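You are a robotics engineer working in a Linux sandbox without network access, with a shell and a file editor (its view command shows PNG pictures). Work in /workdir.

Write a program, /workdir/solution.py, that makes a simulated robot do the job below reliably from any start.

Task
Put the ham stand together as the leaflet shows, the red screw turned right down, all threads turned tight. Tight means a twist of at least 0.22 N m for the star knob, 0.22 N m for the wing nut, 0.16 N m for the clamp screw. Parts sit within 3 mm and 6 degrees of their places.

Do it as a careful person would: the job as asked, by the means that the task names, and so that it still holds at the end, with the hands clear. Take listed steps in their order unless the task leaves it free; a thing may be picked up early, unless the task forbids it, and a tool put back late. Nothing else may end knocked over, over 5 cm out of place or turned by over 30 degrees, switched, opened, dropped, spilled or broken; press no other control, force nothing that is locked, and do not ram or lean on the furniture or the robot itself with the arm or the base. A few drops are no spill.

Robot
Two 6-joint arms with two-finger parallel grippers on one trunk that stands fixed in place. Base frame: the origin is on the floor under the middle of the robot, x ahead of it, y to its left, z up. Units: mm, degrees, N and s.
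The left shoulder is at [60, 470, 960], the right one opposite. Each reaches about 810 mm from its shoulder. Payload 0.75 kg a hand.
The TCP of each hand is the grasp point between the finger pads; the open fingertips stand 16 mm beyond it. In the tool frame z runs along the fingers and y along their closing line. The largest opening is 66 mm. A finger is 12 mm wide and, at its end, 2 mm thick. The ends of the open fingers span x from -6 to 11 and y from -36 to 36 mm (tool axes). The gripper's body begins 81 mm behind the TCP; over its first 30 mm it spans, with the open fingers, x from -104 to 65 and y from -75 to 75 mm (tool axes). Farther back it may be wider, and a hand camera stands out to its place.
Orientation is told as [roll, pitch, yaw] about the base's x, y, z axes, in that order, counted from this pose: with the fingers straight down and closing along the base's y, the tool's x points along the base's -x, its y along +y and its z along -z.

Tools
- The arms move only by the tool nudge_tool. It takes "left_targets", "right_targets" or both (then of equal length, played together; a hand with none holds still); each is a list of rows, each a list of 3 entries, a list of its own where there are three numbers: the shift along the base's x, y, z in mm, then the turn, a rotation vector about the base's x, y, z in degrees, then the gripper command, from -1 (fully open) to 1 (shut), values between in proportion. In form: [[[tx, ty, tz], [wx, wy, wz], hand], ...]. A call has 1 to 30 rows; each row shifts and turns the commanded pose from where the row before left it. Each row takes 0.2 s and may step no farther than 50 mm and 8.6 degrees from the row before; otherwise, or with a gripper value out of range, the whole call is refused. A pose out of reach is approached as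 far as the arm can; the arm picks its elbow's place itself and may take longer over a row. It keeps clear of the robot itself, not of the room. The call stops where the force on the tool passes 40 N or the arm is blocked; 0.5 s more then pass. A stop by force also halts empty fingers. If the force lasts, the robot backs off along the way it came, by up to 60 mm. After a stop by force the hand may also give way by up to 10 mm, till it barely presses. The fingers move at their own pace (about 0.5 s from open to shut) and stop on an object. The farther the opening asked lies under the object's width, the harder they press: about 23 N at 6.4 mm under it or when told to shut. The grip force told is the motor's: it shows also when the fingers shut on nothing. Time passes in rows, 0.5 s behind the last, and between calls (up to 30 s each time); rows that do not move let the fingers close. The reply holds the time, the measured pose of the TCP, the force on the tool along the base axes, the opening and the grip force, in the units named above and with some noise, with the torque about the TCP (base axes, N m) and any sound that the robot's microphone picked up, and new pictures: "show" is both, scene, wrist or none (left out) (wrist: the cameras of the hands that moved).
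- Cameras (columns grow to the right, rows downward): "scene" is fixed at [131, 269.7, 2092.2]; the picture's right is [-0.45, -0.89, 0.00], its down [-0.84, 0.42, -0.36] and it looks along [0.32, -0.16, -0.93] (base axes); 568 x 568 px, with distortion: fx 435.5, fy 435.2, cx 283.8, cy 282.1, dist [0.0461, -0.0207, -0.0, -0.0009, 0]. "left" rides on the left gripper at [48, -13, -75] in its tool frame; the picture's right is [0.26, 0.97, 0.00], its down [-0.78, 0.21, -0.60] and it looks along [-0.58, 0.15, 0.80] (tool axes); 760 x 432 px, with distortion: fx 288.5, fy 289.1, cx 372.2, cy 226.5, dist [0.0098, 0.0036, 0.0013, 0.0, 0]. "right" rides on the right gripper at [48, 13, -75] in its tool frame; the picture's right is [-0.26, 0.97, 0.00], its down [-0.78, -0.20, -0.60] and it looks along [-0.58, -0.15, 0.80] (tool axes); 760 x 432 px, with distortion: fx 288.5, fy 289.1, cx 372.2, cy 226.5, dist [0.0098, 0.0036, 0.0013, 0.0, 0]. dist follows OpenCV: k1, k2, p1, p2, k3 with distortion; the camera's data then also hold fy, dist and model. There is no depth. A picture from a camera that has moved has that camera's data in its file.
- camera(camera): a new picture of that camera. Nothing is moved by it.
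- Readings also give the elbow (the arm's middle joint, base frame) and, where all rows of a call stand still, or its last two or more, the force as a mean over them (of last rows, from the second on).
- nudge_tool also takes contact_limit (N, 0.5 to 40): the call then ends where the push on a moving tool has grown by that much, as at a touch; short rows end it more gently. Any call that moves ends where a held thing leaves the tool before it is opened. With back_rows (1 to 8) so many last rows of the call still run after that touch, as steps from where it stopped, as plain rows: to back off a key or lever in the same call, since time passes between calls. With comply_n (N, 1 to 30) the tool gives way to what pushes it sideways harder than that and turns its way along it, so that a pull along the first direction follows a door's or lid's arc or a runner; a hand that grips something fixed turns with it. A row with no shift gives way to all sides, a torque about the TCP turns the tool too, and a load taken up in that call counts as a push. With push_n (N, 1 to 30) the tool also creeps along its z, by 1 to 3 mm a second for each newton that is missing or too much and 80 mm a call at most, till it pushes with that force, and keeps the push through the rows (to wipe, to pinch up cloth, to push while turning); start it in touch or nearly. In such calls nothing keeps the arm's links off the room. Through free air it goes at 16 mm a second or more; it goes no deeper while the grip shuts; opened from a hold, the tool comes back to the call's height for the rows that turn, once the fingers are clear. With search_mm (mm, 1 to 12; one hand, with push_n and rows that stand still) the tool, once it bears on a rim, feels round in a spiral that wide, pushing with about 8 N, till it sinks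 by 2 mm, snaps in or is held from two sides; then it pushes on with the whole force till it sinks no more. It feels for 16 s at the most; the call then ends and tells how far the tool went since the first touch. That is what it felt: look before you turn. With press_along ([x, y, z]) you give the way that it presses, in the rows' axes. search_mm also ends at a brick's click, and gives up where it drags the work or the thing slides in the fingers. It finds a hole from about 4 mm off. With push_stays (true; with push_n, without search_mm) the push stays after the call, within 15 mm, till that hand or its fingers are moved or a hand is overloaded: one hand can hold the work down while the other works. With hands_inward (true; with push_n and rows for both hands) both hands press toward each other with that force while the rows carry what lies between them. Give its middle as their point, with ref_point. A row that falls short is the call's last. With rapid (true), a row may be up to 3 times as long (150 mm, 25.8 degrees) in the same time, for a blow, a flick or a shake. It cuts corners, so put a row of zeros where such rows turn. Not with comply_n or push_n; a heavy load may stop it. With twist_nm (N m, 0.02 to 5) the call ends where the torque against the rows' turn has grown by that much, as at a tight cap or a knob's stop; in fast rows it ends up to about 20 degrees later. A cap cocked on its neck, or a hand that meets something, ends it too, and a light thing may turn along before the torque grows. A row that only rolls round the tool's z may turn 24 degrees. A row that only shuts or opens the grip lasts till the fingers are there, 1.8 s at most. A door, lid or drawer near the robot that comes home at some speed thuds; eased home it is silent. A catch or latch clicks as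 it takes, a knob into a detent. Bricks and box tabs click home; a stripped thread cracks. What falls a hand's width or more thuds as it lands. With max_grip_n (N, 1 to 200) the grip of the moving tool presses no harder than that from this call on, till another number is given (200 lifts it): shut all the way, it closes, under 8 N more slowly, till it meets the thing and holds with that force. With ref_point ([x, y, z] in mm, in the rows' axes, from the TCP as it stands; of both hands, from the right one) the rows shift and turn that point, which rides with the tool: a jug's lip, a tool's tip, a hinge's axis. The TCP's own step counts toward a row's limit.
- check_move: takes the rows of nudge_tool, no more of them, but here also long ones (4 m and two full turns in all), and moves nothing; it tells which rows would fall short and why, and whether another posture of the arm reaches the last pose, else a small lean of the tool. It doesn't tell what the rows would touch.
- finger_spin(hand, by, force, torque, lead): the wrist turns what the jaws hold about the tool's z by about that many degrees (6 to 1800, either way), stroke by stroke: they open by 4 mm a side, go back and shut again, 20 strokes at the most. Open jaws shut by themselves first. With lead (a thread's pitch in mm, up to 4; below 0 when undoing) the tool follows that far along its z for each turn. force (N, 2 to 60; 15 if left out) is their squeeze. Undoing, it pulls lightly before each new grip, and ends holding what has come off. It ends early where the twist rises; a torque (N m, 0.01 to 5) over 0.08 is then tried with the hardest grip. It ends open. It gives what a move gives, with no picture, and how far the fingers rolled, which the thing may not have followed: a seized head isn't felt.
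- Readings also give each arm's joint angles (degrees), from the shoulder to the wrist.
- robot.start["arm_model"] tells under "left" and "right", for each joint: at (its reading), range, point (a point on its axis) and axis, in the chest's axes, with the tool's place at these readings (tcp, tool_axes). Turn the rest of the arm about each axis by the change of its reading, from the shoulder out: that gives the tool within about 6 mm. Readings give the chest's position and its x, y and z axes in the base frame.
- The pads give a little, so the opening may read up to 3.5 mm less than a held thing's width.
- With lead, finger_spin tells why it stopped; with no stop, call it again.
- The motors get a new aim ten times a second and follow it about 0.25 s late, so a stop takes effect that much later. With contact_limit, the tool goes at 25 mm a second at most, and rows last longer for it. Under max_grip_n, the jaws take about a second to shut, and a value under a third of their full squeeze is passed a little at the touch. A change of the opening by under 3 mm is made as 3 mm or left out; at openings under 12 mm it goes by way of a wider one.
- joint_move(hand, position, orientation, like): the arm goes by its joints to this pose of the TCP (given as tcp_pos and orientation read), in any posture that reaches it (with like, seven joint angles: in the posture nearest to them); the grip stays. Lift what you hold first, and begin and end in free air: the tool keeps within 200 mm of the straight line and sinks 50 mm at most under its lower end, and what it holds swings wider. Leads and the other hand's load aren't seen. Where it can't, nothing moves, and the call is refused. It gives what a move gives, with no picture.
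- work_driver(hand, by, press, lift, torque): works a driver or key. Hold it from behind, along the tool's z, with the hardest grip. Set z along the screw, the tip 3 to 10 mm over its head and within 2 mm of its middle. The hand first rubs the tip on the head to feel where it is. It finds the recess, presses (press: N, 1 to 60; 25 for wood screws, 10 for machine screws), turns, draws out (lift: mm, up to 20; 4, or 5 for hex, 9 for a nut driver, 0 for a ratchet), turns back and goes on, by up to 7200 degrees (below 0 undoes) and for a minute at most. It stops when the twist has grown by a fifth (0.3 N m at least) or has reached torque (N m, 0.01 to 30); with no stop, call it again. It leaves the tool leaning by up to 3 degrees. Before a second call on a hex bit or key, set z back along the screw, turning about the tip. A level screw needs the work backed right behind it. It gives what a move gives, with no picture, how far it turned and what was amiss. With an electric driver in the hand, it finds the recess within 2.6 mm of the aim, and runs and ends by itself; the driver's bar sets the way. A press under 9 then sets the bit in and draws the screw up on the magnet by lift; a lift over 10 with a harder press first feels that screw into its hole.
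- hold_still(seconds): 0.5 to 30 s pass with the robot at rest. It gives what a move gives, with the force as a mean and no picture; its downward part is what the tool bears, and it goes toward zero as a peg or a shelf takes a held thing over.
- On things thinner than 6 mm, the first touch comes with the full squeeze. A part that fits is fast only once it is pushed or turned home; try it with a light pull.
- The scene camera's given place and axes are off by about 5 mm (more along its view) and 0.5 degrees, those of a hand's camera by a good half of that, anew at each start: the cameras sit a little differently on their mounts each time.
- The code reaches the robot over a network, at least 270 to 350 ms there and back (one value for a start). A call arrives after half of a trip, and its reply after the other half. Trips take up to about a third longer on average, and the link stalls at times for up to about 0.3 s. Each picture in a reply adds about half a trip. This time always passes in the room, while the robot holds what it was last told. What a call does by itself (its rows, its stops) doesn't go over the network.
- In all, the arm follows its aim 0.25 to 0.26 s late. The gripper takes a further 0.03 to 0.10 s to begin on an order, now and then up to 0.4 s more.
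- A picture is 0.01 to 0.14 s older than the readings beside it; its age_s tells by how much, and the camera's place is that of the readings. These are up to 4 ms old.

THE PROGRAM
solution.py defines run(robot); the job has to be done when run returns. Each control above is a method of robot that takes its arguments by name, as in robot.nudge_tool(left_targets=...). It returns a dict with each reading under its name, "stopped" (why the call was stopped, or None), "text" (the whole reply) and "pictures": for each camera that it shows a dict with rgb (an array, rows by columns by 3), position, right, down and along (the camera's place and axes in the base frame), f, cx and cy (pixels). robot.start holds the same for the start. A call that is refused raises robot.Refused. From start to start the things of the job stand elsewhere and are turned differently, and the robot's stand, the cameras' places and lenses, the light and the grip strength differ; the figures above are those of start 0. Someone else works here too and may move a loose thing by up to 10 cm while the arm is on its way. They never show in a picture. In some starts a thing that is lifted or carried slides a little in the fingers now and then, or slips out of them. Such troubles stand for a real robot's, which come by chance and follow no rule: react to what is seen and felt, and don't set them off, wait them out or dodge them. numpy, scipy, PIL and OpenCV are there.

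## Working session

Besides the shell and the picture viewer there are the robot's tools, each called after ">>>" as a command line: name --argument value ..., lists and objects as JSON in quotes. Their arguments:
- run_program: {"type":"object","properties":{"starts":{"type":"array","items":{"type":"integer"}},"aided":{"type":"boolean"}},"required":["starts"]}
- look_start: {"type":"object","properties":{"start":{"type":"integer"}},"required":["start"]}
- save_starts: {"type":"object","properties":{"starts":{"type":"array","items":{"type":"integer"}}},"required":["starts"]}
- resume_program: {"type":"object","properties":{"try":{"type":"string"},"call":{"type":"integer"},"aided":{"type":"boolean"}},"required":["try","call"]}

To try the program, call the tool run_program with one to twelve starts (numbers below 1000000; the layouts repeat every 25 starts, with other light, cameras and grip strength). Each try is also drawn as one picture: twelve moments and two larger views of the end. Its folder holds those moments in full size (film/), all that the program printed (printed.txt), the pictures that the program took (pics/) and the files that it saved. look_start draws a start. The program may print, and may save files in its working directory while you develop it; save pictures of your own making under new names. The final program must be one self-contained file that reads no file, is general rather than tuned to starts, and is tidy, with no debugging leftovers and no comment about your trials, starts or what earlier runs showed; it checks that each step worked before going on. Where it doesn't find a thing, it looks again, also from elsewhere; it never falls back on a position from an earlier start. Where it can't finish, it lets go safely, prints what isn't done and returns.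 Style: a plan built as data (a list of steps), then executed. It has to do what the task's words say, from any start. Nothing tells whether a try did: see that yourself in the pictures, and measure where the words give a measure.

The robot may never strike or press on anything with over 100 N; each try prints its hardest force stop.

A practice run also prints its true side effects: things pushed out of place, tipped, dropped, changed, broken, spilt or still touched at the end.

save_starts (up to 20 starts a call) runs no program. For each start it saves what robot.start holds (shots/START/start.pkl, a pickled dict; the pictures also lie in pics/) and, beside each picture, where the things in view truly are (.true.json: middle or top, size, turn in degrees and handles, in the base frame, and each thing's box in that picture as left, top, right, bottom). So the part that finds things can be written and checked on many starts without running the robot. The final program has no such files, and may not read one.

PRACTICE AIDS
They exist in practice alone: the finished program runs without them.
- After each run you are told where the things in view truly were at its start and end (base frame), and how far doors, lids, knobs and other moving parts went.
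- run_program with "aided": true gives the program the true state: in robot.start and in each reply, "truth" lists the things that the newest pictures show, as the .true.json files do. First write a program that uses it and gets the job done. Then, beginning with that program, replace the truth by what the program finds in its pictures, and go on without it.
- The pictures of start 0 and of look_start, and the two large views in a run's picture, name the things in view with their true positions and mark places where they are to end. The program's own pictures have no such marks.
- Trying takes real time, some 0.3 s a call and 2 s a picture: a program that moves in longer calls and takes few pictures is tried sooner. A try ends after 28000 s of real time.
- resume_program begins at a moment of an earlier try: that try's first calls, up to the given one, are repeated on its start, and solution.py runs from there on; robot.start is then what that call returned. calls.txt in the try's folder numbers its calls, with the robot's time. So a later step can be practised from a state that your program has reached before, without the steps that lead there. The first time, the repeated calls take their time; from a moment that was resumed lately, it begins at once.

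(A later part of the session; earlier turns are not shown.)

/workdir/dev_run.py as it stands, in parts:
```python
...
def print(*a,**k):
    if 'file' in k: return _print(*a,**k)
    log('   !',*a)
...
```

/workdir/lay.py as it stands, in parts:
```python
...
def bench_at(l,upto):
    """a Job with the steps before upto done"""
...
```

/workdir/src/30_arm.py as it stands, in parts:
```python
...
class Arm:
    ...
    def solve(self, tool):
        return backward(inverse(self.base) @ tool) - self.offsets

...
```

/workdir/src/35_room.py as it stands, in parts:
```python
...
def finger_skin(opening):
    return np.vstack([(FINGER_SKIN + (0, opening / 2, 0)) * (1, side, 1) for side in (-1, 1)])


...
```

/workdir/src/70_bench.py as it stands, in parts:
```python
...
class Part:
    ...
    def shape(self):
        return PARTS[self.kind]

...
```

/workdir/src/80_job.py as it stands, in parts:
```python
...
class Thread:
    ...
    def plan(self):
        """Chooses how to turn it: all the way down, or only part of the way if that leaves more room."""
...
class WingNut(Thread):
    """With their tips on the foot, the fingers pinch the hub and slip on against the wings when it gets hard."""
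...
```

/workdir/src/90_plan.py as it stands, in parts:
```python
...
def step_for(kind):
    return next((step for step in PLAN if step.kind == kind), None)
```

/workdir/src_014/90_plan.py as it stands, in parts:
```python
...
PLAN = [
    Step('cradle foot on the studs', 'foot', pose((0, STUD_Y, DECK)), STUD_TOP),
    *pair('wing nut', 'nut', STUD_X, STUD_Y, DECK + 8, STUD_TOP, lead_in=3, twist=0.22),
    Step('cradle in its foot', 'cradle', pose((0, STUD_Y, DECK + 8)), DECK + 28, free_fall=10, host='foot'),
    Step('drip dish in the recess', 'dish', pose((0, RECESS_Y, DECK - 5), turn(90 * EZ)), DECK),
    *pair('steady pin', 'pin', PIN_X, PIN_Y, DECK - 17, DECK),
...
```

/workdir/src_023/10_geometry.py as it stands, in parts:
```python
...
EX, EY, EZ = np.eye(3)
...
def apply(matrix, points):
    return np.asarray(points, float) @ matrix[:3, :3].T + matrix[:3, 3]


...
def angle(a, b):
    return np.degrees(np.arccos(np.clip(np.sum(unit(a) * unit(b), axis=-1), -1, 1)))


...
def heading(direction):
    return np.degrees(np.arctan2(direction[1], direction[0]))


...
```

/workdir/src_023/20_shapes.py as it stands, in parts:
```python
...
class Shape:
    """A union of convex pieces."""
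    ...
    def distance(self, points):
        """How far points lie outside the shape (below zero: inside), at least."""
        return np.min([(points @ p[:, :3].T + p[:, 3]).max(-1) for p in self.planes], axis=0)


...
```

>>> run_program --starts '[107,122,110,100,118]' --aided true

```text
start 107: the program ran to its end; ended at 2082 s after 1072 calls; force stops 0; side effects: none; picture: runs/024_start107/film.png
truly, at the start (base frame, mm): column foot ring middle [508.0, 320.0, 913.0], turned -90.0 degrees; turned column middle [678.0, 287.0, 948.0], turned -167.0 degrees; spacer sleeve middle [530.0, 412.0, 923.0], turned 50.0 degrees; steady pin middle [643.0, -220.0, 946.0], turned -90.0 degrees; column foot ring middle [456.0, 411.0, 911.0], turned -170.0 degrees; turned column middle [707.0, 472.0, 940.0], turned -118.0 degrees; spacer sleeve middle [700.0, 414.0, 908.0], turned -83.0 degrees; steady pin middle [643.0, -275.0, 946.0], turned -90.0 degrees; notched yoke middle [576.0, 355.0, 922.0], turned -90.0 degrees; clamp bar middle [505.0, 617.0, 911.0], turned -14.0 degrees; cradle foot middle [571.0, -260.0, 929.0], turned -90.0 degrees; ham cradle middle [641.0, -434.0, 936.0], turned -90.0 degrees; drip dish middle [508.0, -453.0, 917.0], turned 38.0 degrees; star knob middle [508.0, 460.0, 921.0], turned -90.0 degrees; wing nut middle [510.0, -271.0, 916.0], turned 22.0 degrees; star knob middle [542.0, 518.0, 921.0], turned 139.0 degrees
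truly, at the end (base frame, mm): column foot ring middle [506.0, 324.0, 913.0], turned -90.0 degrees; turned column middle [676.0, 290.0, 948.0], turned -168.0 degrees; spacer sleeve middle [529.0, 416.0, 923.0], turned 50.0 degrees; steady pin middle [636.0, -217.0, 946.0], turned -90.0 degrees; column foot ring middle [439.0, 411.0, 905.0], turned -170.0 degrees; turned column middle [707.0, 472.0, 940.0], turned -118.0 degrees; spacer sleeve middle [700.0, 414.0, 908.0], turned -83.0 degrees; steady pin middle [636.0, -272.0, 946.0], turned -90.0 degrees; notched yoke middle [574.0, 359.0, 922.0], turned -90.0 degrees; clamp bar middle [505.0, 621.0, 911.0], turned -11.0 degrees; cradle foot middle [567.0, -91.0, 947.0], turned 179.0 degrees; ham cradle middle [633.0, -431.0, 936.0], turned -90.0 degrees; drip dish middle [500.0, -449.0, 917.0], turned 38.0 degrees; star knob middle [507.0, 464.0, 921.0], turned -90.0 degrees; wing nut middle [612.0, -91.0, 957.0], turned 147.0 degrees; star knob middle [542.0, 522.0, 921.0], turned 139.0 degrees
[120 290]    ! cradle foot on the studs: a nut beside it seems to have been moved
[277 548]    ! far wing nut: the stand has slid
[288 567]    ! board checked from afar (6.3 2.7 -0.2|0 -0 1)
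[430 803]    ! far wing nut: it is not to be seen on its thread
[743 1374]    ! far wing nut: it is not to be seen on its thread
[799 1446]    ! far wing nut: it is not to be seen on its thread
[803 1454] FAILED GiveUp('DEV time cap')  ['run', 'do', 'confirm', 'looks_at', 'look_at', 'look', 'f']
[815 1482]    ! board checked from afar (-0.6 -6.6 -0.0|0 -0 -0)
[825 1506]    ! near wing nut: a cradle beside it seems to have been moved
[840 1542]    ! near wing nut: there is no way to take hold of the part
[842 1547]    ! near wing nut: the part is not where it was
[866 1600]    ! near wing nut: there is no way to take hold of the part

start 122: the program ran to its end; ended at 1825 s after 919 calls; force stops 0; side effects: none; picture: runs/024_start122/film.png
truly, at the start (base frame, mm): column foot ring middle [452.0, 291.0, 913.0], turned 90.0 degrees; turned column middle [676.0, 363.0, 940.0], turned -170.0 degrees; spacer sleeve middle [497.0, 452.0, 923.0], turned 108.0 degrees; steady pin middle [593.0, -220.0, 946.0], turned -90.0 degrees; column foot ring middle [420.0, 389.0, 913.0], turned -36.0 degrees; turned column middle [667.0, 299.0, 940.0], turned 4.0 degrees; spacer sleeve middle [460.0, 538.0, 923.0], turned -150.0 degrees; steady pin middle [593.0, -275.0, 946.0], turned -90.0 degrees; notched yoke middle [526.0, 355.0, 922.0], turned -90.0 degrees; clamp bar middle [616.0, 607.0, 913.0], turned -90.0 degrees; cradle foot middle [483.0, -232.0, 926.0], turned -101.0 degrees; ham cradle middle [681.0, -492.0, 928.0], turned -26.0 degrees; drip dish middle [493.0, -484.0, 917.0], turned -60.0 degrees; star knob middle [649.0, 476.0, 913.0], turned -163.0 degrees; wing nut middle [417.0, -173.0, 916.0], turned 73.0 degrees; star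 knob middle [517.0, 568.0, 921.0], turned 150.0 degrees
truly, at the end (base frame, mm): column foot ring middle [453.0, 292.0, 913.0], turned 90.0 degrees; turned column middle [676.0, 363.0, 940.0], turned -170.0 degrees; spacer sleeve middle [497.0, 453.0, 923.0], turned 108.0 degrees; steady pin middle [594.0, -219.0, 946.0], turned -90.0 degrees; column foot ring middle [420.0, 390.0, 913.0], turned -36.0 degrees; turned column middle [667.0, 299.0, 940.0], turned 4.0 degrees; spacer sleeve middle [460.0, 539.0, 923.0], turned -150.0 degrees; steady pin middle [594.0, -274.0, 946.0], turned -90.0 degrees; notched yoke middle [526.0, 356.0, 922.0], turned -90.0 degrees; clamp bar middle [616.0, 609.0, 913.0], turned -90.0 degrees; cradle foot middle [523.0, -94.0, 947.0], turned 179.0 degrees; ham cradle middle [681.0, -492.0, 928.0], turned -26.0 degrees; drip dish middle [494.0, -483.0, 917.0], turned -60.0 degrees; star knob middle [649.0, 476.0, 913.0], turned -163.0 degrees; wing nut middle [480.0, -94.0, 951.0], turned 28.0 degrees; star knob middle [517.0, 569.0, 921.0], turned 150.0 degrees
[713 1376] FAILED GiveUp('DEV time cap')  ['run', 'do', 'tighten', 'work', 'look', 'f']

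start 110: the program ran to its end; ended at 1591 s after 786 calls; force stops 0; side effects: none; picture: runs/024_start110/film.png
truly, at the start (base frame, mm): column foot ring middle [374.0, 413.0, 913.0], turned -17.0 degrees; turned column middle [613.0, 390.0, 940.0], turned -137.0 degrees; spacer sleeve middle [563.0, 430.0, 923.0], turned -114.0 degrees; steady pin middle [543.0, -170.0, 946.0], turned -90.0 degrees; column foot ring middle [618.0, 555.0, 905.0], turned 129.0 degrees; turned column middle [495.0, 620.0, 948.0], turned -30.0 degrees; spacer sleeve middle [574.0, 323.0, 923.0], turned 112.0 degrees; steady pin middle [543.0, -225.0, 946.0], turned -90.0 degrees; notched yoke middle [476.0, 405.0, 922.0], turned -90.0 degrees; clamp bar middle [350.0, 531.0, 910.0], turned -90.0 degrees; cradle foot middle [471.0, -210.0, 929.0], turned -90.0 degrees; ham cradle middle [641.0, -398.0, 928.0], turned -76.0 degrees; drip dish middle [436.0, -438.0, 917.0], turned -58.0 degrees; star knob middle [409.0, 613.0, 921.0], turned 142.0 degrees; wing nut middle [352.0, -219.0, 908.0], turned -93.0 degrees; star knob middle [576.0, 625.0, 921.0], turned -130.0 degrees
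truly, at the end (base frame, mm): column foot ring middle [373.0, 412.0, 913.0], turned -17.0 degrees; turned column middle [613.0, 390.0, 940.0], turned -137.0 degrees; spacer sleeve middle [562.0, 428.0, 923.0], turned -114.0 degrees; steady pin middle [540.0, -172.0, 946.0], turned -90.0 degrees; column foot ring middle [618.0, 555.0, 905.0], turned 129.0 degrees; turned column middle [495.0, 618.0, 948.0], turned -30.0 degrees; spacer sleeve middle [573.0, 321.0, 923.0], turned 112.0 degrees; steady pin middle [540.0, -227.0, 946.0], turned -90.0 degrees; notched yoke middle [475.0, 404.0, 922.0], turned -90.0 degrees; clamp bar middle [349.0, 531.0, 910.0], turned -90.0 degrees; cradle foot middle [470.0, -46.0, 947.0], turned -180.0 degrees; ham cradle middle [641.0, -398.0, 928.0], turned -76.0 degrees; drip dish middle [433.0, -439.0, 917.0], turned -58.0 degrees; star knob middle [409.0, 612.0, 921.0], turned 142.0 degrees; wing nut middle [427.0, -47.0, 951.0], turned -36.0 degrees; star knob middle [576.0, 623.0, 921.0], turned -130.0 degrees
[248 524]    ! far wing nut: the stand has slid
[259 541]    ! board checked from afar (2.7 1.9 0.3|0 -0 0)
[373 738]    ! far wing nut: the stand has slid
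[398 798]    ! far wing nut: the stand has slid
[450 909]    ! far wing nut: the stand has slid
[468 948]    ! far wing nut: the stand has slid
[487 990]    ! far wing nut: the stand has slid
[504 1030]    ! far wing nut: the stand has slid
[515 1051]    ! board checked from afar (0.6 2.1 0.4|0 -0 0)

start 100: the program ran to its end; ended at 1166 s after 562 calls; force stops 0; side effects: none; picture: runs/024_start100/film.png
truly, at the start (base frame, mm): column foot ring middle [497.0, 578.0, 905.0], turned 91.0 degrees; turned column middle [617.0, 285.0, 948.0], turned 126.0 degrees; spacer sleeve middle [484.0, 469.0, 923.0], turned -99.0 degrees; steady pin middle [593.0, -270.0, 946.0], turned -90.0 degrees; column foot ring middle [434.0, 319.0, 913.0], turned -81.0 degrees; turned column middle [674.0, 504.0, 940.0], turned -53.0 degrees; spacer sleeve middle [675.0, 368.0, 915.0], turned 122.0 degrees; steady pin middle [593.0, -325.0, 946.0], turned -90.0 degrees; notched yoke middle [526.0, 305.0, 922.0], turned -90.0 degrees; clamp bar middle [526.0, 470.0, 921.0], turned -90.0 degrees; cradle foot middle [521.0, -310.0, 929.0], turned -90.0 degrees; ham cradle middle [453.0, -494.0, 936.0], turned 56.0 degrees; drip dish middle [707.0, -523.0, 909.0], turned 92.0 degrees; star knob middle [609.0, 547.0, 921.0], turned 161.0 degrees; wing nut middle [408.0, -355.0, 908.0], turned 51.0 degrees; star knob middle [436.0, 429.0, 921.0], turned -96.0 degrees
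truly, at the end (base frame, mm): column foot ring middle [497.0, 578.0, 905.0], turned 91.0 degrees; turned column middle [618.0, 285.0, 948.0], turned 126.0 degrees; spacer sleeve middle [485.0, 469.0, 923.0], turned -99.0 degrees; steady pin middle [594.0, -270.0, 946.0], turned -90.0 degrees; column foot ring middle [435.0, 319.0, 913.0], turned -81.0 degrees; turned column middle [674.0, 504.0, 940.0], turned -53.0 degrees; spacer sleeve middle [675.0, 368.0, 915.0], turned 122.0 degrees; steady pin middle [594.0, -325.0, 946.0], turned -90.0 degrees; notched yoke middle [527.0, 305.0, 922.0], turned -90.0 degrees; clamp bar middle [527.0, 470.0, 921.0], turned -90.0 degrees; cradle foot middle [524.0, -145.0, 947.0], turned 180.0 degrees; ham cradle middle [454.0, -494.0, 936.0], turned 56.0 degrees; drip dish middle [707.0, -523.0, 909.0], turned 92.0 degrees; star knob middle [610.0, 547.0, 921.0], turned 161.0 degrees; wing nut middle [479.0, -146.0, 951.0], turned -40.0 degrees; star knob middle [437.0, 429.0, 921.0], turned -96.0 degrees

start 118: the program ran to its end; ended at 1411 s after 572 calls; force stops 0; side effects: none; picture: runs/024_start118/film.png
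truly, at the start (base frame, mm): column foot ring middle [360.0, 257.0, 912.0], turned -20.0 degrees; turned column middle [376.0, 354.0, 948.0], turned 7.0 degrees; spacer sleeve middle [639.0, 237.0, 915.0], turned -159.0 degrees; steady pin middle [543.0, -270.0, 946.0], turned -90.0 degrees; column foot ring middle [585.0, 206.0, 912.0], turned 102.0 degrees; turned column middle [496.0, 473.0, 948.0], turned 104.0 degrees; spacer sleeve middle [600.0, 415.0, 908.0], turned 88.0 degrees; steady pin middle [543.0, -325.0, 946.0], turned -90.0 degrees; notched yoke middle [495.0, 286.0, 922.0], turned 97.0 degrees; clamp bar middle [524.0, 578.0, 912.0], turned 156.0 degrees; cradle foot middle [471.0, -310.0, 929.0], turned -90.0 degrees; ham cradle middle [541.0, -484.0, 936.0], turned -90.0 degrees; drip dish middle [451.0, -507.0, 917.0], turned 66.0 degrees; star knob middle [405.0, 577.0, 913.0], turned -176.0 degrees; wing nut middle [366.0, -144.0, 916.0], turned -79.0 degrees; star knob middle [438.0, 353.0, 921.0], turned -16.0 degrees
truly, at the end (base frame, mm): column foot ring middle [358.0, 257.0, 911.0], turned -21.0 degrees; turned column middle [376.0, 354.0, 948.0], turned 7.0 degrees; spacer sleeve middle [639.0, 237.0, 915.0], turned -159.0 degrees; steady pin middle [543.0, -270.0, 946.0], turned -90.0 degrees; column foot ring middle [588.0, 206.0, 912.0], turned 103.0 degrees; turned column middle [496.0, 473.0, 948.0], turned 104.0 degrees; spacer sleeve middle [600.0, 415.0, 908.0], turned 88.0 degrees; steady pin middle [543.0, -325.0, 946.0], turned -90.0 degrees; notched yoke middle [495.0, 286.0, 922.0], turned 97.0 degrees; clamp bar middle [525.0, 579.0, 912.0], turned 156.0 degrees; cradle foot middle [472.0, -144.0, 947.0],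 turned 180.0 degrees; ham cradle middle [541.0, -484.0, 936.0], turned -90.0 degrees; drip dish middle [451.0, -507.0, 917.0], turned 66.0 degrees; star knob middle [405.0, 577.0, 913.0], turned -176.0 degrees; wing nut middle [517.0, -145.0, 951.0], turned -24.0 degrees; star knob middle [438.0, 353.0, 921.0], turned -16.0 degrees
```

```bash
cd /workdir; cat train6.log; grep -v "locate\|spot" runs/024_start122/log.txt | cut -c1-190 | sed -n 8,120p
```

```text
params 205871
2000 [0.6977 0.0385] [0.2476 0.0135] 558
4000 [0.6855 0.039 ] [0.2595 0.0131] 1207
6000 [0.6864 0.0384] [0.254  0.0136] 1730
8000 [0.6857 0.0386] [0.2545 0.0133] 2229
10000 [0.6879 0.0391] [0.2668 0.0129] 2757
12000 [0.6902 0.0383] [0.2679 0.0131] 3252
[105 239]   enter True calls 7 tilt 51 off (-0.9 0.7 -5.0|-0 0 0) F [ 0.3 -0.2  0.3]
[109 244]   hold v39 open 23.7/24.0 shift(tool) [-0.   0.1 -0.2] [-0. -0. -0.] 0.86/0.68 truth+1.1-0.3-0.3 tilt 0/0
[109 244]   lower True fall 0.00 z 60 57 56
[109 244]   let go at (-1.1 -144.7 33.3|0 0 1) F [0.2 0.3 4.1]
[117 258]   board [ 0.1 -0.4  0.4]  yaw -0.10
[117 258]   confirm v41 True 0.80/0.95 (-0.0 0.1 -0.4|0 -0 1) truth+0.2+0.5-0.3 tilt 0/0
[118 260] CHECKPOINT next [1] cpu 31 mem 333
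[118 260] STEP 1 far wing nut
[122 270]   board [-0.3 -0.1 -0. ]  yaw 0.07
[127 288]   pick right at [-109. -429.   17.] cost 14.8 pinch 1 tilt 16 hold (-2.5 14.5 5.0|90 -0 -0)
[138 301]   hold v46 open 10.1/10.0 shift(tool) [-0.1  0.3  0. ] [-0.  0.  0.] 0.67/0.65 truth+3.4+205.8-32.3 tilt 90/88
[140 308]   hold v47 open 9.9/10.0 shift(tool) [-0.3 -0.2 -0.2] [-0.  0. -0.] 0.71/0.85 truth-13.0-53.0-28.2 tilt 90/30
[140 308]   put down (-96.9 -170.0 12.0|24 23 88) fall 10.00 cost 67.9
[142 312]   let go at (-96.9 -170.5 22.5|24 24 88) F [-0.2 -0.8  1.3]
[152 339]   pick right at [ -86. -177.   20.] cost 24.4 pinch 1 tilt 28 hold (-2.5 17.5 5.0|90 -0 -0)
[163 352]   hold v50 open 9.4/10.0 shift(tool) [-0.9  0.6  4.6] [-0. -8. -0.] 0.83/0.86 truth-21.1-47.6-26.9 tilt 90/76
[166 366]   hold v51 open 9.4/10.0 shift(tool) [ 0.4 -0.2  0.1] [ 0.  0. -0.] 0.80/0.88 truth-35.0+169.8-29.1 tilt 90/26
[166 366]   put down (-74.3 -390.4 12.5|24 14 59) fall 0.00 cost 12.5
[168 371]   let go at (-74.3 -390.1 12.1|23 13 59) F [-3.5 -3.   8.2]
[178 392]   pick right at [ -77. -388.   18.] cost 3.7 pinch 0 tilt 31 hold (8.4 0.0 16.1|-0 -150 -0)
[192 409]   hold v54 open 14.8/16.0 shift(tool) [0.4 0.2 0.2] [-0. -0.  1.] 0.81/0.80 truth-29.6+164.3-31.2 tilt 90/2
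[195 422]   hold v55 open 14.8/16.0 shift(tool) [-0.   0.2  0. ] [ 0.  0. -0.] 0.72/0.81 truth-148.6-78.2-72.5 tilt 90/1
[195 422]   board [-0.7 -0.4  0.2]  yaw 0.04
[204 434]   enter True calls 9 tilt 31 off (-0.1 0.3 -4.7|0 -0 0) F [-0.9  2.9  8.3]
[206 435]   hold v56 open 14.8/16.0 shift(tool) [ 0.  -0.4 -0. ] [-0. -0.  0.] 0.79/0.81 truth-149.6-77.9-42.3 tilt 90/0
[206 435]   lower True fall 0.00 z 64
[206 435]   let go at (43.6 -145.1 48.5|-0 -0 180) F [-0.1  1.4  8.5]
[214 451]   board [-0.3 -0.1  0.4]  yaw -0.03
[214 451]   confirm v58 True 0.75/0.82 (-0.1 0.1 0.1|-0 1 -0) truth-149.6-77.8-42.7 tilt 90/0
[215 453] CHECKPOINT next [1] cpu 45 mem 333
[215 453]   turning right tilt [42. 39. 27. 27. 31.] slant [-13.   5.   7.   5.   8.] elbow [49. 54. 52. 54. 50.] span 127.50 h 7.6 to 1.0
[221 464]   rush 10 to 52 True open 15.00 M 0.45 F [-1.3 -2.1  0.8] [ 2.4 -0.2  0.8] [ 1.7 -0.2  1. ]  
[222 465]   lean 10 52 to 52 M 37 open 15.00 15.00 F [-1.5 -3.1  0.8] [ 1.8 -0.2  1. ]
[224 471]   thread v59 z 7.4->7.4 yaw -52->-39 0.79/0.82 truth-149.6-77.8-42.4 tilt 90/0
[233 487]   lean 15 -0 to 14 M 11 23 24 26 41 open 14.70 15.00 F [-5.4 -4.4  3.1] [0.7 0.9 0.9]
[242 504]   board [-0.4  0.3  0.5]  yaw 0.02
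[242 504]   confirm v61 True 0.70/0.82 (-0.1 -0.2 0.0|-1 2 -41) truth-149.7-78.3-42.7 tilt 90/0
[243 506] CHECKPOINT next [1] cpu 47 mem 343
[243 506]   turning right tilt [42. 39. 27. 27. 31.] slant [-13.   5.   7.   5.   8.] elbow [49. 53. 51. 54. 50.] span 127.50 h 7.5 to 1.0
[251 526]   rush 0 to 127 True open 15.00 M 0.34 F [-4.8 -5.1  2.9] [0.2 0.3 1.7] [ 0.1  0.9 -0.7]  
[252 527]   lean 0 127 to 127 M 25 open 15.00 15.00 F [-4.5 -5.2  2.9] [ 0.1  0.9 -0.7]
[254 531]   thread v62 z 7.1->6.8 yaw -168->-179 0.59/0.81 truth-149.7-78.3-42.0 tilt 90/0
[259 540]   rush 10 to 51 True open 15.10 M 0.40 F [-0.3 -2.1  0.9] [1.1 1.9 0.4] [ 1.7 -0.6  1. ]  
[260 541]   lean 10 51 to 52 M 34 open 15.10 15.10 F [-0.7 -2.   0.4] [ 1.7 -0.6  1. ]
[262 547]   thread v63 z 6.6->6.6 yaw 129->142 0.75/0.82 truth-149.7-78.3-41.8 tilt 90/0
[271 562]   lean 15 0 to 14 M 16 13 30 31 39 open 14.80 15.30 F [-4.9 -4.2  3.4] [0.4 0.4 0.8]
[280 579]   board [-0.8  0.7  0.4]  yaw -0.09
[280 579]   confirm v65 True 0.69/0.83 (-0.2 -0.4 -0.4|2 3 142) truth-149.0-78.6-42.3 tilt 90/0
[281 581] CHECKPOINT next [1] cpu 49 mem 343
[281 581]   turning right tilt [42. 37. 29. 27. 30.] slant [-13.   5.   8.   5.  10.] elbow [49. 51. 54. 54. 51.] span 127.50 h 7.1 to 1.0
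[293 598]   rush 15 to 6 False open 15.10 M -0.03 F [2.7 3.  5.7] [0.3 0.6 0.8] [0.1 0.5 0.6] stopped t hand): the torqu
[295 600]   lean 15 6 to 10 M -2 47 open 15.10 15.30 F [-5.3 -3.4  2.5] [-0.   0.6  0.6]
[297 606]   thread v66 z 7.1->6.8 yaw 132->147 0.73/0.82 truth-149.0-77.6-42.0 tilt 90/0
[302 617]   lean 15 0 to 2 M 17 43 open 14.60 14.80 F [-0.9 -2.4 -0.3] [ 2.2 -0.3  0.4]
[311 630]   board [-0.8  0.7  0.5]  yaw -0.07
[311 630]   confirm v68 True 0.68/0.82 (-0.3 -0.3 -0.4|2 -0 150) truth-149.0-77.7-42.4 tilt 90/0
[312 632] CHECKPOINT next [1] cpu 51 mem 344
[312 632]   turning right tilt [42. 37. 29. 27. 30.] slant [-13.   5.   8.   5.  10.] elbow [49. 51. 54. 54. 50.] span 127.50 h 7.1 to 1.0
[320 647]   rush 14 to 21 True open 15.50 M 0.49 F [ 0.8 -0.6  1.2] [ 0.1 -0.7  0.6] [-0.9  0.4  1. ]  
[321 648]   lean 14 21 to 21 M 41 open 15.50 15.50 F [ 0.5 -1.6  0.3] [-0.9  0.4  1. ]
[323 655]   thread v69 z 7.0->6.8 yaw 129->158 0.76/0.84 truth-149.0-78.7-42.1 tilt 90/0
[333 671]   lean 13 -0 to 17 M -0 13 21 29 36 50 open 14.30 14.70 F [-4.1 -4.3  1.4] [0.1 0.1 0.3]
[342 687]   board [-0.8  0.6  0.4]  yaw -0.11
[342 687]   confirm v71 True 0.75/0.85 (0.2 -0.1 -0.9|-0 2 149) truth-148.9-77.5-41.8 tilt 90/0
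[343 689] CHECKPOINT next [1] cpu 53 mem 344
[343 689]   turning right tilt [42. 37. 29. 27. 30.] slant [-13.   5.   8.   5.  10.] elbow [49. 51. 54. 54. 51.] span 127.50 h 6.6 to 1.0
[350 701]   rush 14 to 21 True open 15.70 M 0.50 F [-0.8 -2.1  1.7] [1.6 0.8 0.4] [1.5 0.1 1.2]  
[351 702]   lean 14 21 to 22 M 41 open 15.80 15.80 F [-1.7 -1.6  0.7] [1.5 0.1 1.2]
[353 708]   thread v72 z 6.6->6.5 yaw 128->142 0.70/0.82 truth-148.9-77.5-41.7 tilt 90/0
[359 720]   lean 15 -0 to 7 M 14 39 50 open 14.70 15.00 F [-4.8 -4.1  1.8] [0.7 0.3 0.1]
[368 737]   board [-0.8  0.7  0.6]  yaw -0.13
[368 737]   confirm v74 True 0.77/0.85 (0.2 -0.2 -0.6|1 1 149) truth-148.9-77.6-42.2 tilt 90/0
[369 739] CHECKPOINT next [1] cpu 55 mem 344
[369 739]   turning right tilt [42. 37. 29. 27. 30.] slant [-13.   5.   8.   5.  10.] elbow [49. 51. 54. 54. 51.] span 127.50 h 6.9 to 1.0
[376 751]   rush 14 to 21 True open 15.70 M 0.45 F [-2.4 -3.2  2.2] [0.7 0.6 0.2] [1.  0.3 0.9]  
[377 752]   lean 14 21 to 21 M 38 open 15.70 15.70 F [-3.1 -2.6  1.3] [1.  0.3 0.9]
[379 759]   thread v75 z 6.8->6.7 yaw 127->145 0.66/0.74 truth-148.9-77.6-42.0 tilt 90/0
[384 770]   lean 15 -0 to 2 M 10 43 open 14.60 14.80 F [1.6 1.4 6.2] [2.1 0.2 0.2]
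[393 783]   board [-0.9  0.8  0.4]  yaw -0.07
[393 783]   confirm v77 True 0.65/0.82 (-0.1 -0.3 -0.5|1 2 150) truth-148.9-77.8-42.2 tilt 90/0
[394 785] CHECKPOINT next [1] cpu 57 mem 344
[394 785]   turning right tilt [42. 37. 29. 27. 30.] slant [-13.   5.   8.   5.  10.] elbow [49. 51. 54. 54. 51.] span 127.50 h 7.0 to 1.0
[404 802]   rush 14 to 21 True open 15.80 M 0.41 F [ 0.9 -0.4  0.7] [ 0.9 -0.5  0.5] [-0.1  0.1  1.4]  
[405 803]   lean 14 21 to 22 M 39 open 15.80 15.80 F [ 0.8 -0.9  0.5] [-0.1  0.1  1.3]
[407 810]   thread v78 z 6.9->6.7 yaw 129->150 0.73/0.81 truth-148.9-77.8-41.9 tilt 90/0
[416 825]   lean 14 -0 to 10 M 20 23 21 43 open 14.60 14.80 F [-2.9 -1.6  2.1] [0.8 0.1 0.4]
[425 842]   board [-0.8  0.7  0.5]  yaw -0.12
[425 842]   confirm v80 True 0.68/0.82 (0.3 0.5 -1.1|1 0 151) truth-148.8-77.6-41.7 tilt 90/0
[426 844] CHECKPOINT next [1] cpu 60 mem 345
[426 844]   turning right tilt [42. 37. 29. 27. 30.] slant [-13.   5.   8.   5.  10.] elbow [49. 51. 54. 54. 51.] span 127.50 h 6.4 to 1.0
[434 856]   rush 14 to 21 True open 15.50 M 0.52 F [2.1 1.5 4.1] [1.8 1.2 0.1] [ 2.6 -0.3  1. ]  
[435 858]   lean 14 21 to 21 M 48 open 15.50 15.50 F [-0.2 -1.   3.9] [ 2.6 -0.3  1. ]
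[437 864]   thread v81 z 6.3->6.4 yaw 130->144 0.76/0.82 truth-148.8-77.6-41.7 tilt 90/0
[445 878]   lean 15 -0 to 6 M 9 40 43 open 14.70 15.30 F [-4.4 -3.3  3. ] [1.2 0.3 0. ]
[454 895]   board [-0.9  0.9  0.4]  yaw -0.10
[454 895]   confirm v83 True 0.67/0.83 (-0.1 0.0 -0.5|3 0 148) truth-148.9-77.8-42.0 tilt 90/0
[455 897] CHECKPOINT next [1] cpu 62 mem 345
[455 897]   turning right tilt [42. 37. 29. 27. 30.] slant [-13.   5.   8.   5.  10.] elbow [49. 51. 54. 54. 51.] span 127.50 h 7.0 to 1.0
[461 908]   rush 14 to 21 True open 15.40 M 0.47 F [-1.5 -2.8  1.2] [2.7 1.7 0.9] [ 3.6 -1.   1.1]  
[462 909]   lean 14 21 to 22 M 41 open 15.50 15.50 F [-1.  -2.6  0.8] [ 3.5 -1.   1.1]
[464 915]   thread v84 z 6.9->6.8 yaw 127->143 0.78/0.82 truth-148.9-77.8-41.9 tilt 90/0
[472 930]   lean 15 0 to 10 M 16 33 35 44 open 14.80 15.50 F [0.4 0.2 4.6] [1.1 0.2 0.9]
[481 946]   board [-1.2  0.8  0.6]  yaw -0.14
[481 946]   confirm v86 True 0.70/0.82 (0.2 0.0 -0.7|0 1 147) truth-148.5-77.7-42.2 tilt 90/0
[482 948] CHECKPOINT next [1] cpu 64 mem 345
[482 948]   turning right tilt [42. 37. 27. 27. 30.] slant [-13.   5.   5.   5.  10.] elbow [49. 51. 52. 54. 51.] span 127.50 h 6.8 to 1.0
[489 960]   rush 15 to 5 False open 15.30 M -0.04 F [1.9 3.6 4.8] [2.  0.6 0.4] [2.4 0.2 0.8] stopped t hand): the torqu
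[493 964]   lean 15 5 to 13 M 2 32 35 49 open 15.10 15.80 F [ 1.3 -0.1  5. ] [2.  0.2 0.7]
[495 971]   thread v87 z 6.8->6.6 yaw 134->146 0.73/0.82 truth-148.5-77.7-41.9 tilt 90/0
[501 983]   lean 15 -0 to 6 M 16 36 45 open 14.70 15.10 F [-1.4 -0.2  4.7] [ 1.8  0.4 -0.1]
[510 999]   board [-1.2  0.9  0.6]  yaw -0.11
[510 999]   confirm v89 True 0.61/0.82 (0.2 -0.1 -0.7|0 1 150) truth-148.5-77.8-42.2 tilt 90/0
[511 1001] CHECKPOINT next [1] cpu 66 mem 345
```

```bash
cd /workdir && cat > t.py <<'E'
from lay import *
np.set_printoptions(linewidth=220,suppress=True)
for l in eval('[%s]'%sys.argv[1]):
  b=bench_at(l,2); st=PLAN[1]; st.part.pose=st.seat; T=WingNut(b,st)
  for h in (7.5,.9):
    T.height=h; T.plan(); print('layout',l,h)
    print('bear',heading(T.holds[:,:3,1].T).round()); print('tilt',angle(T.holds[:,:3,2],-EZ).round()); print('slan',(90-angle(T.holds[:,:3,1],EZ)).round()); print('elbo',T.arm.solve(T.tools)[:,2].round()); 
    foot=step_for('foot').part; boss=Shape([apply(foot.pose,foot.shape.pieces[1])])
    for o in (26,15): print('boss',o,np.array([boss.distance(apply(t,finger_skin(o))).min() for t in T.tools]).round(1))
E
OPENBLAS_NUM_THREADS=1 python t.py 22,10,0; grep "rush\|lean\|thread\|turning\|blocked\|!" runs/024_start110/log.txt | cut -c1-150 | sed -n 1,75p
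```

```text
layout 22 7.5
bear [-165. -172.  180.  172.  165.  158.  150.  142.  135.  128.  120.  112.  105.   98.   90.   83.   75.   68.]
tilt [42. 41. 40. 40. 39. 37. 35. 33. 29. 27. 25. 25. 27. 29. 30. 31. 30. 30.]
slan [-13. -10.  -5.   0.   5.   8.  10.  10.   8.   7.   5.   5.   5.   5.   5.   7.  10.  13.]
elbo [48. 52. 52. 54. 53. 54. 53. 56. 54. 53. 51. 51. 53. 54. 54. 52. 50. 49.]
boss 26 [5.  4.8 4.9 4.1 2.8 2.1 4.1 4.  4.2 4.2 3.9 5.6 6.8 7.4 8.5 6.3 4.7 3.3]
boss 15 [8.9 8.8 8.2 7.5 6.8 5.2 6.3 5.6 5.5 5.7 6.6 7.7 7.1 6.6 7.4 7.  5.8 2.9]
layout 22 0.9
bear [-128. -135. -142. -150. -158. -165. -172.  180.  172.  165.  158.  150.  142.  135.  128.  120.  112.  105.   98.   90.   83.   75.   68.   60.   53.]
tilt [26. 25. 26. 28. 31. 33. 36. 39. 40. 39. 37. 35. 33. 29. 27. 25. 25. 27. 29. 30. 31. 30. 28. 26. 25.]
slan [-25. -23. -22. -20. -18. -15. -10.  -5.   0.   5.   8.  10.  10.   8.   7.   5.   5.   5.   5.   5.   7.  10.  13.  17.  18.]
elbo [45. 43. 42. 43. 45. 47. 48. 51. 54. 53. 54. 53. 56. 54. 53. 51. 51. 53. 54. 54. 52. 50. 48. 46. 44.]
boss 26 [5.2 3.6 2.1 2.6 3.2 3.8 4.5 4.9 4.1 2.8 2.1 4.1 4.  4.2 4.2 3.9 5.6 6.8 7.4 8.5 6.3 4.7 3.8 2.9 1.2]
boss 15 [5.1 4.6 5.5 5.6 6.6 7.5 8.3 8.2 7.5 6.8 5.2 6.3 5.6 5.5 5.7 6.6 7.7 7.1 6.6 7.4 7.  5.8 3.3 2.  2.3]
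layout 10 7.5
bear [-150. -158. -165. -172.  180.  172.  165.  158.  150.  142.  135.  128.  120.  112.  105.   98.   90.   83.   75.   68.   60.]
tilt [37. 36. 36. 35. 35. 33. 30. 27. 25. 25. 25. 25. 25. 25. 25. 25. 26. 26. 26. 24. 22.]
slan [-13. -10.  -7.  -3.   0.   3.   5.   5.   5.   5.   5.   5.   5.   5.   5.   5.   7.   8.  12.  13.  15.]
elbo [46. 49. 51. 53. 55. 55. 54. 53. 53. 56. 58. 59. 59. 58. 56. 54. 53. 52. 52. 48. 46.]
boss 26 [ 7.3  6.7  6.7  6.7  6.4  5.1  3.5  3.2  3.7  3.7  3.7  3.7  3.9  5.6  7.3  8.5 10.   7.8  6.1  5.2  4.1]
boss 15 [10.8 10.3 10.7 10.6 10.   8.8  6.1  7.1  6.6  5.9  5.7  5.9  6.6  7.7  7.7  7.7  9.3  8.5  7.   4.3  3.4]
layout 10 0.9
bear [-120. -128. -135. -142. -150. -158. -165. -172.  180.  172.  165.  158.  150.  142.  135.  128.  120.  112.  105.   98.   90.   83.   75.   68.   60.]
tilt [20. 21. 22. 24. 26. 28. 30. 30. 30. 30. 29. 27. 25. 25. 25. 25. 25. 25. 25. 25. 26. 26. 26. 24. 22.]
slan [-20. -20. -20. -18. -17. -13. -10.  -5.   0.   3.   5.   5.   5.   5.   5.   5.   5.   5.   5.   5.   7.   8.  12.  13.  15.]
elbo [47. 47. 48. 48. 49. 50. 52. 51. 49. 51. 51. 53. 53. 56. 58. 59. 59. 58. 56. 54. 53. 52. 52. 48. 46.]
boss 26 [ 5.5  4.1  3.7  3.3  3.8  5.   5.2  6.1  6.4  5.   3.7  3.2  3.7  3.7  3.7  3.7  3.9  5.6  7.3  8.5 10.   7.8  6.1  5.2  4.1]
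boss 15 [ 6.3  5.5  5.8  6.3  6.5  8.2  8.8  9.7 10.   8.4  6.6  7.1  6.6  5.9  5.7  5.9  6.6  7.7  7.7  7.7  9.3  8.5  7.   4.3  3.4]
layout 0 7.5
bear [-172.  180.  172.  165.  158.  150.  142.  135.  128.  120.  112.  105.   98.   90.   83.   75.   68.   60.   52.   45.   38.   30.   23.   15.    8.    0.]
tilt [35. 35. 33. 30. 27. 25. 24. 22. 21. 21. 21. 21. 21. 21. 21. 19. 18. 17. 16. 15. 16. 18. 20. 23. 25. 26.]
slan [-3.  0.  3.  5.  5.  5.  5.  5.  5.  5.  5.  5.  5.  5.  5.  7. 10. 13. 15. 15. 15. 15. 13. 12.  8.  7.]
elbo [49. 52. 52. 52. 53. 55. 55. 55. 54. 55. 56. 56. 55. 54. 52. 49. 48. 48. 47. 45. 44. 46. 47. 50. 50. 54.]
boss 26 [ 6.7  6.4  5.1  3.5  3.2  3.7  4.1  4.5  4.9  5.1  6.9  9.  10.3 10.8  9.9  8.5  7.2  5.7  3.9  3.2  2.6  2.6  3.5  4.1  4.7  4.3]
boss 15 [10.6 10.   8.8  6.1  7.1  6.6  6.2  6.4  7.1  7.8  9.   9.2  9.4 11.3  9.   6.8  5.3  5.4  5.7  6.4  6.8  6.8  7.3  7.9  8.8  7.6]
layout 0 0.9
bear [-172.  180.  172.  165.  158.  150.  142.  135.  128.  120.  112.  105.   98.   90.   83.   75.   68.   60.   52.   45.   38.   30.   23.   15.    8.    0.]
tilt [35. 35. 33. 30. 27. 25. 24. 22. 21. 21. 21. 21. 21. 21. 21. 19. 18. 17. 16. 15. 16. 18. 20. 23. 25. 26.]
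slan [-3.  0.  3.  5.  5.  5.  5.  5.  5.  5.  5.  5.  5.  5.  5.  7. 10. 13. 15. 15. 15. 15. 13. 12.  8.  7.]
elbo [49. 52. 52. 52. 53. 55. 55. 55. 54. 55. 56. 56. 55. 54. 52. 49. 48. 48. 47. 45. 44. 46. 47. 50. 50. 54.]
boss 26 [ 6.7  6.4  5.1  3.5  3.2  3.7  4.1  4.5  4.9  5.1  6.9  9.  10.3 10.8  9.9  8.5  7.2  5.7  3.9  3.2  2.6  2.6  3.5  4.1  4.7  4.3]
boss 15 [10.6 10.   8.8  6.1  7.1  6.6  6.2  6.4  7.1  7.8  9.   9.2  9.4 11.3  9.   6.8  5.3  5.4  5.7  6.4  6.8  6.8  7.3  7.9  8.8  7.6]
[211 445]   turning right tilt [34. 35. 26. 26. 26. 25.] slant [-13.   2.   8.   7.   7.  15.] elbow [46. 54. 52. 60. 54. 48.] span 150.00 h 8.4 to 1.
[221 463]   rush 11 to 66 True open 15.90 M 0.18 F [-1.5 -1.3 -1.2] [ 0.7 -0.2  0.5] [-0.4  1.8  0.6]  
[223 470]   thread v64 z 8.2->7.6 yaw 125->137 0.65/0.75 truth-164.6-171.2-50.4 tilt 90/0
[227 481]   rush 0 to 149 True open 15.60 M 0.17 F [-2.9 -3.6  1.3] [ 0.2 -0.2  1.4] [-1.8  2.3 -0.4]  
[229 485]   thread v65 z 7.1->7.4 yaw -12->-3 0.50/0.69 truth-164.6-171.2-50.2 tilt 90/0
[235 496]   rush 13 to 52 True open 16.20 M 0.27 F [-1.3 -3.9  0.6] [-0.4  0.2  0.5] [-0.8  1.1  1.2]  
[237 503]   thread v66 z 7.2->6.9 yaw -55->-46 0.69/0.78 truth-164.6-171.2-49.7 tilt 90/0
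[243 517]   rush 0 to 149 True open 15.90 M 0.13 F [-3.1 -1.5  2.2] [-1.5 -1.1  1.2] [-3.8  1.5 -0.2]  
[248 524]    ! far wing nut: the stand has slid
[259 541]    ! board checked from afar (2.7 1.9 0.3|0 -0 0)
[260 543]   turning right tilt [37. 33. 24. 21. 25. 22.] slant [-13.   3.   5.   5.   5.  15.] elbow [48. 51. 52. 51. 52. 47.] span 150.00 h 5.6 to 1.
[267 559]   rush 13 to 35 False open 15.30 M 0.00 F [-0.5 -0.2 -1.4] [0.1 0.1 0.3] [ 1.  -0.5  0.8] stopped t hand): the torqu
[273 565]   lean 13 35 to 52 M 2 32 31 30 26 19 open 15.00 15.90 F [-3.9 -4.8  1.6] [ 1.4 -0.3  0.9]
[275 572]   thread v73 z 5.4->5.2 yaw 126->133 0.63/0.75 truth-166.8-173.8-48.0 tilt 90/0
[315 615]   lean 0 -0 to 131 M 5 5 4 -1 5 9 6 5 9 8 11 9 10 7 16 11 4 15 10 10 8 14 19 14 22 19 19 15 19 18 16 17 16 16 20 18 open 16.20 15.00 F [-2.3
[317 618]   thread v74 z 4.7->4.7 yaw 3->13 0.69/0.78 truth-167.8-173.8-47.5 tilt 90/0
[325 631]   rush 11 to 67 True open 15.90 M 0.18 F [-4.3 -4.5  0.1] [0.7 0.9 0.2] [ 1.9 -1.6  1.2]  
[327 637]   thread v75 z 4.4->4.4 yaw -55->-49 0.63/0.74 truth-167.8-173.8-47.3 tilt 90/0
[332 650]   rush 0 to 150 True open 15.90 M 0.16 F [-4.9 -4.1  2.6] [-0.4 -0.2  1.4] [-0.6 -0.2 -0.9]  
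[334 653]   thread v76 z 3.9->3.9 yaw 161->172 0.53/0.72 truth-167.8-173.8-46.8 tilt 90/0
[339 664]   rush 13 to 52 True open 15.90 M 0.26 F [-5.1 -5.5  1.9] [0.5 1.2 0.1] [ 2.  -2.2  0.8]  
[341 671]   thread v77 z 3.7->3.7 yaw 120->128 0.47/0.68 truth-167.8-173.8-46.5 tilt 90/0
[347 684]   rush 0 to 149 True open 15.90 M 0.15 F [-6.9 -6.5  5.2] [-0.2 -0.2  1.4] [ 0.4 -0.7 -0.9]  
[349 686]   thread v78 z 3.2->3.7 yaw -21->-6 0.60/0.77 truth-167.8-173.8-46.5 tilt 90/0
[354 696]   rush 13 to 52 True open 15.90 M 0.31 F [-1.5 -3.6  3.2] [1.3 0.6 0.6] [ 2.4 -2.5  0.8]  
[356 703]   thread v79 z 3.5->3.4 yaw -58->-53 0.39/0.69 truth-167.8-173.8-46.2 tilt 90/0
[361 715]   rush 0 to 149 True open 15.90 M 0.19 F [-6.4 -6.9  2.4] [-1.  -0.3  1.6] [-0.7 -1.1 -1.1]  
[363 718]   thread v80 z 2.8->3.2 yaw 157->174 0.60/0.77 truth-168.8-173.8-46.1 tilt 90/0
[368 728]   rush 13 to 52 True open 15.90 M 0.30 F [-4.8 -7.2  2.3] [1.  0.7 0.5] [ 1.7 -2.8  0.9]  
[373 738]    ! far wing nut: the stand has slid
[379 749]   turning right tilt [33. 35. 29. 21. 24. 24.] slant [-15.   0.   8.   5.   5.  13.] elbow [44. 52. 56. 52. 54. 51.] span 157.50 h 3.5 to 1.
[386 768]   rush 0 to 157 True open 15.60 M 0.18 F [-5.9 -6.   3.5] [-0.   0.7  1.5] [0.6 0.5 1.3]  
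[388 775]   thread v84 z 2.9->3.4 yaw 152->169 0.77/0.86 truth-167.7-171.3-46.2 tilt 90/0
[393 788]   rush 15 to 44 True open 16.20 M 0.20 F [-2.5 -4.1  2.2] [0.2 0.3 0.4] [-0.2  0.8  1.4]  
[398 798]    ! far wing nut: the stand has slid
[404 809]   turning right tilt [33. 30. 30. 21. 24. 24.] slant [-15.  -5.  10.   5.   5.  13.] elbow [44. 54. 55. 52. 54. 51.] span 157.50 h 3.2 to 1.
[415 832]   rush 0 to 157 True open 15.60 M 0.16 F [-5.5 -5.9  1.2] [2.1 1.3 1.5] [ 0.1  1.8 -0.2]  
[417 839]   thread v88 z 2.6->2.9 yaw 158->170 0.74/0.86 truth-167.7-171.4-45.8 tilt 90/0
[426 855]   rush 15 to 44 True open 16.20 M 0.15 F [-3.  -5.1  1.8] [0.3 0.7 0.3] [0.2 1.3 1.2]  
[428 862]   thread v89 z 2.8->3.0 yaw 126->134 0.64/0.80 truth-167.7-171.4-45.9 tilt 90/0
[438 880]   rush 0 to 156 True open 15.60 M 0.14 F [-8.2 -6.   5.1] [0.4 0.4 1.6] [-1.2  1.4 -1. ]  
[440 886]   thread v90 z 2.4->2.0 yaw -22->-10 0.66/0.84 truth-167.7-171.4-44.9 tilt 90/0
[445 898]   rush 15 to 44 True open 15.90 M 0.16 F [-4.3 -4.2  1.6] [0.3 0.4 0.5] [ 0.3 -0.1  1.2]  
[450 909]    ! far wing nut: the stand has slid
[456 920]   turning right tilt [33. 30. 26. 21. 24. 24.] slant [-15.  -5.   8.   7.   5.  13.] elbow [44. 54. 50. 52. 54. 51.] span 157.50 h 1.6 to 1.
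[463 937]   rush 0 to 157 True open 15.30 M 0.13 F [-7.1 -7.8  2.8] [1.3 1.1 2.1] [0.7 0.4 0.1]  
[468 948]    ! far wing nut: the stand has slid
[474 959]   turning right tilt [33. 30. 30. 21. 24. 24.] slant [-15.  -5.  10.   5.   5.  13.] elbow [44. 54. 55. 52. 54. 51.] span 157.50 h 1.8 to 1.
[482 979]   rush 15 to 45 True open 15.60 M 0.21 F [-6.5 -7.2  3.3] [1.1 0.3 0.3] [ 1.8 -1.   0.7]  
[487 990]    ! far wing nut: the stand has slid
[493 1002]   turning right tilt [33. 35. 29. 21. 24. 27.] slant [-15.   0.   8.   5.   5.  10.] elbow [44. 51. 56. 52. 54. 48.] span 150.00 h 1.6 to 1
[499 1019]   rush 0 to 149 True open 14.70 M 0.15 F [-6.  -6.3  2.9] [0.3 0.4 1.7] [0.1 0.7 0.2]  
[504 1030]    ! far wing nut: the stand has slid
[515 1051]    ! board checked from afar (0.6 2.1 0.4|0 -0 0)
[516 1054]   turning right tilt [21. 28. 33. 24. 21. 25. 22.] slant [-20. -13.   3.   5.   5.   5.  15.] elbow [47. 47. 52. 53. 52. 53. 49.] span 180.
[522 1075]   rush 0 to 171 False open 14.10 M -0.05 F [1.7 2.  3.3] [1.7 0.7 1. ] [ 3.3 -0.8  4.7] stopped ht hand): the torq
[524 1077]   lean 0 171 to 175 M -0 47 open 14.10 14.40 F [-4.8 -6.4  5.2] [ 3.  -0.8  4.3]
[527 1086]   thread v106 z 0.9->1.0 yaw 4->2 0.48/0.72 truth-169.0-173.5-43.9 tilt 90/0
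[534 1094]   lean 0 -0 to 10 M 5 31 36 52 open 15.30 15.90 F [-3.4 -4.3  4.1] [-1.1  1.3  2.3]
[610 1232]   turning right tilt [ 5.  5.  5. 11. 10. 10. 10.] slant [-5. -5. -5. -5. -2.  0.  0.] elbow [52. 52. 52. 62. 60. 58. 52.] span 187.50 h 7.
[617 1251]   rush 0 to 187 True open 14.10 M 0.03 F [-3.  -5.2  0.5] [0.1 0.4 0. ] [-0.1  0.8 -0.5]  
[620 1259]   thread v124 z 6.9->6.8 yaw 2->7 0.65/0.77 truth-4.0-2.0-0.2 tilt 0/0
[623 1269]   rush 0 to 187 True open 14.10 M 0.07 F [-4.2 -6.5  2.5] [0.9 0.4 0. ] [-1.1  1.3 -0.5]  
[626 1277]   thread v125 z 6.2->6.2 yaw -180->-172 0.69/0.79 truth-4.0-2.0-0.5 tilt 0/0
[629 1288]   rush 0 to 187 True open 14.10 M 0.04 F [-6.3 -7.   0.2] [ 0.1  1.  -0.1] [-0.6  1.1 -0.5]  
[632 1296]   thread v126 z 5.5->5.8 yaw 1->8 0.70/0.78 truth-4.0-2.0-0.1 tilt 0/0
[639 1312]   rush 0 to 187 True open 13.80 M 0.09 F [-6.1 -6.9  1. ] [0.5 0.  0.1] [-3.   1.2  0. ]  
[642 1321]   thread v127 z 5.1->5.3 yaw -178->-171 0.66/0.76 truth-4.0-2.0-0.6 tilt 0/0
[649 1333]   rush 0 to 86 False open 14.10 M -0.22 F [-1.5 -2.4  0.1] [ 1.8  1.6 -0.1] [-0.4 -2.   0.2] stopped ht hand): the torq
[677 1362]   lean 0 86 to 186 M -17 26 19 26 25 21 11 11 10 12 14 13 9 17 12 17 16 11 21 22 18 22 20 21 23 26 21 20 open 14.10 13.80 F [-6.2 -9.3  3.6
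[680 1370]   thread v128 z 4.6->4.7 yaw 3->9 0.67/0.79 truth-4.0-2.0-1.0 tilt 0/0
[687 1386]   rush 0 to 187 True open 14.10 M 0.10 F [ -7.9 -10.6   1. ] [ 1.1  1.6 -0.4] [-0.9  1.8 -0.4]  
[690 1395]   thread v129 z 4.0->3.7 yaw -178->-172 0.64/0.79 truth-4.0-1.0-0.1 tilt 0/0
[693 1408]   rush 0 to 187 True open 14.10 M 0.12 F [-5.3 -4.4  2. ] [ 1.  -0.4 -0.4] [-0.9  1.1 -0.4]  
[696 1416]   thread v130 z 3.1->2.7 yaw 1->9 0.66/0.78 truth-4.0-2.0-0.0 tilt 0/0
```

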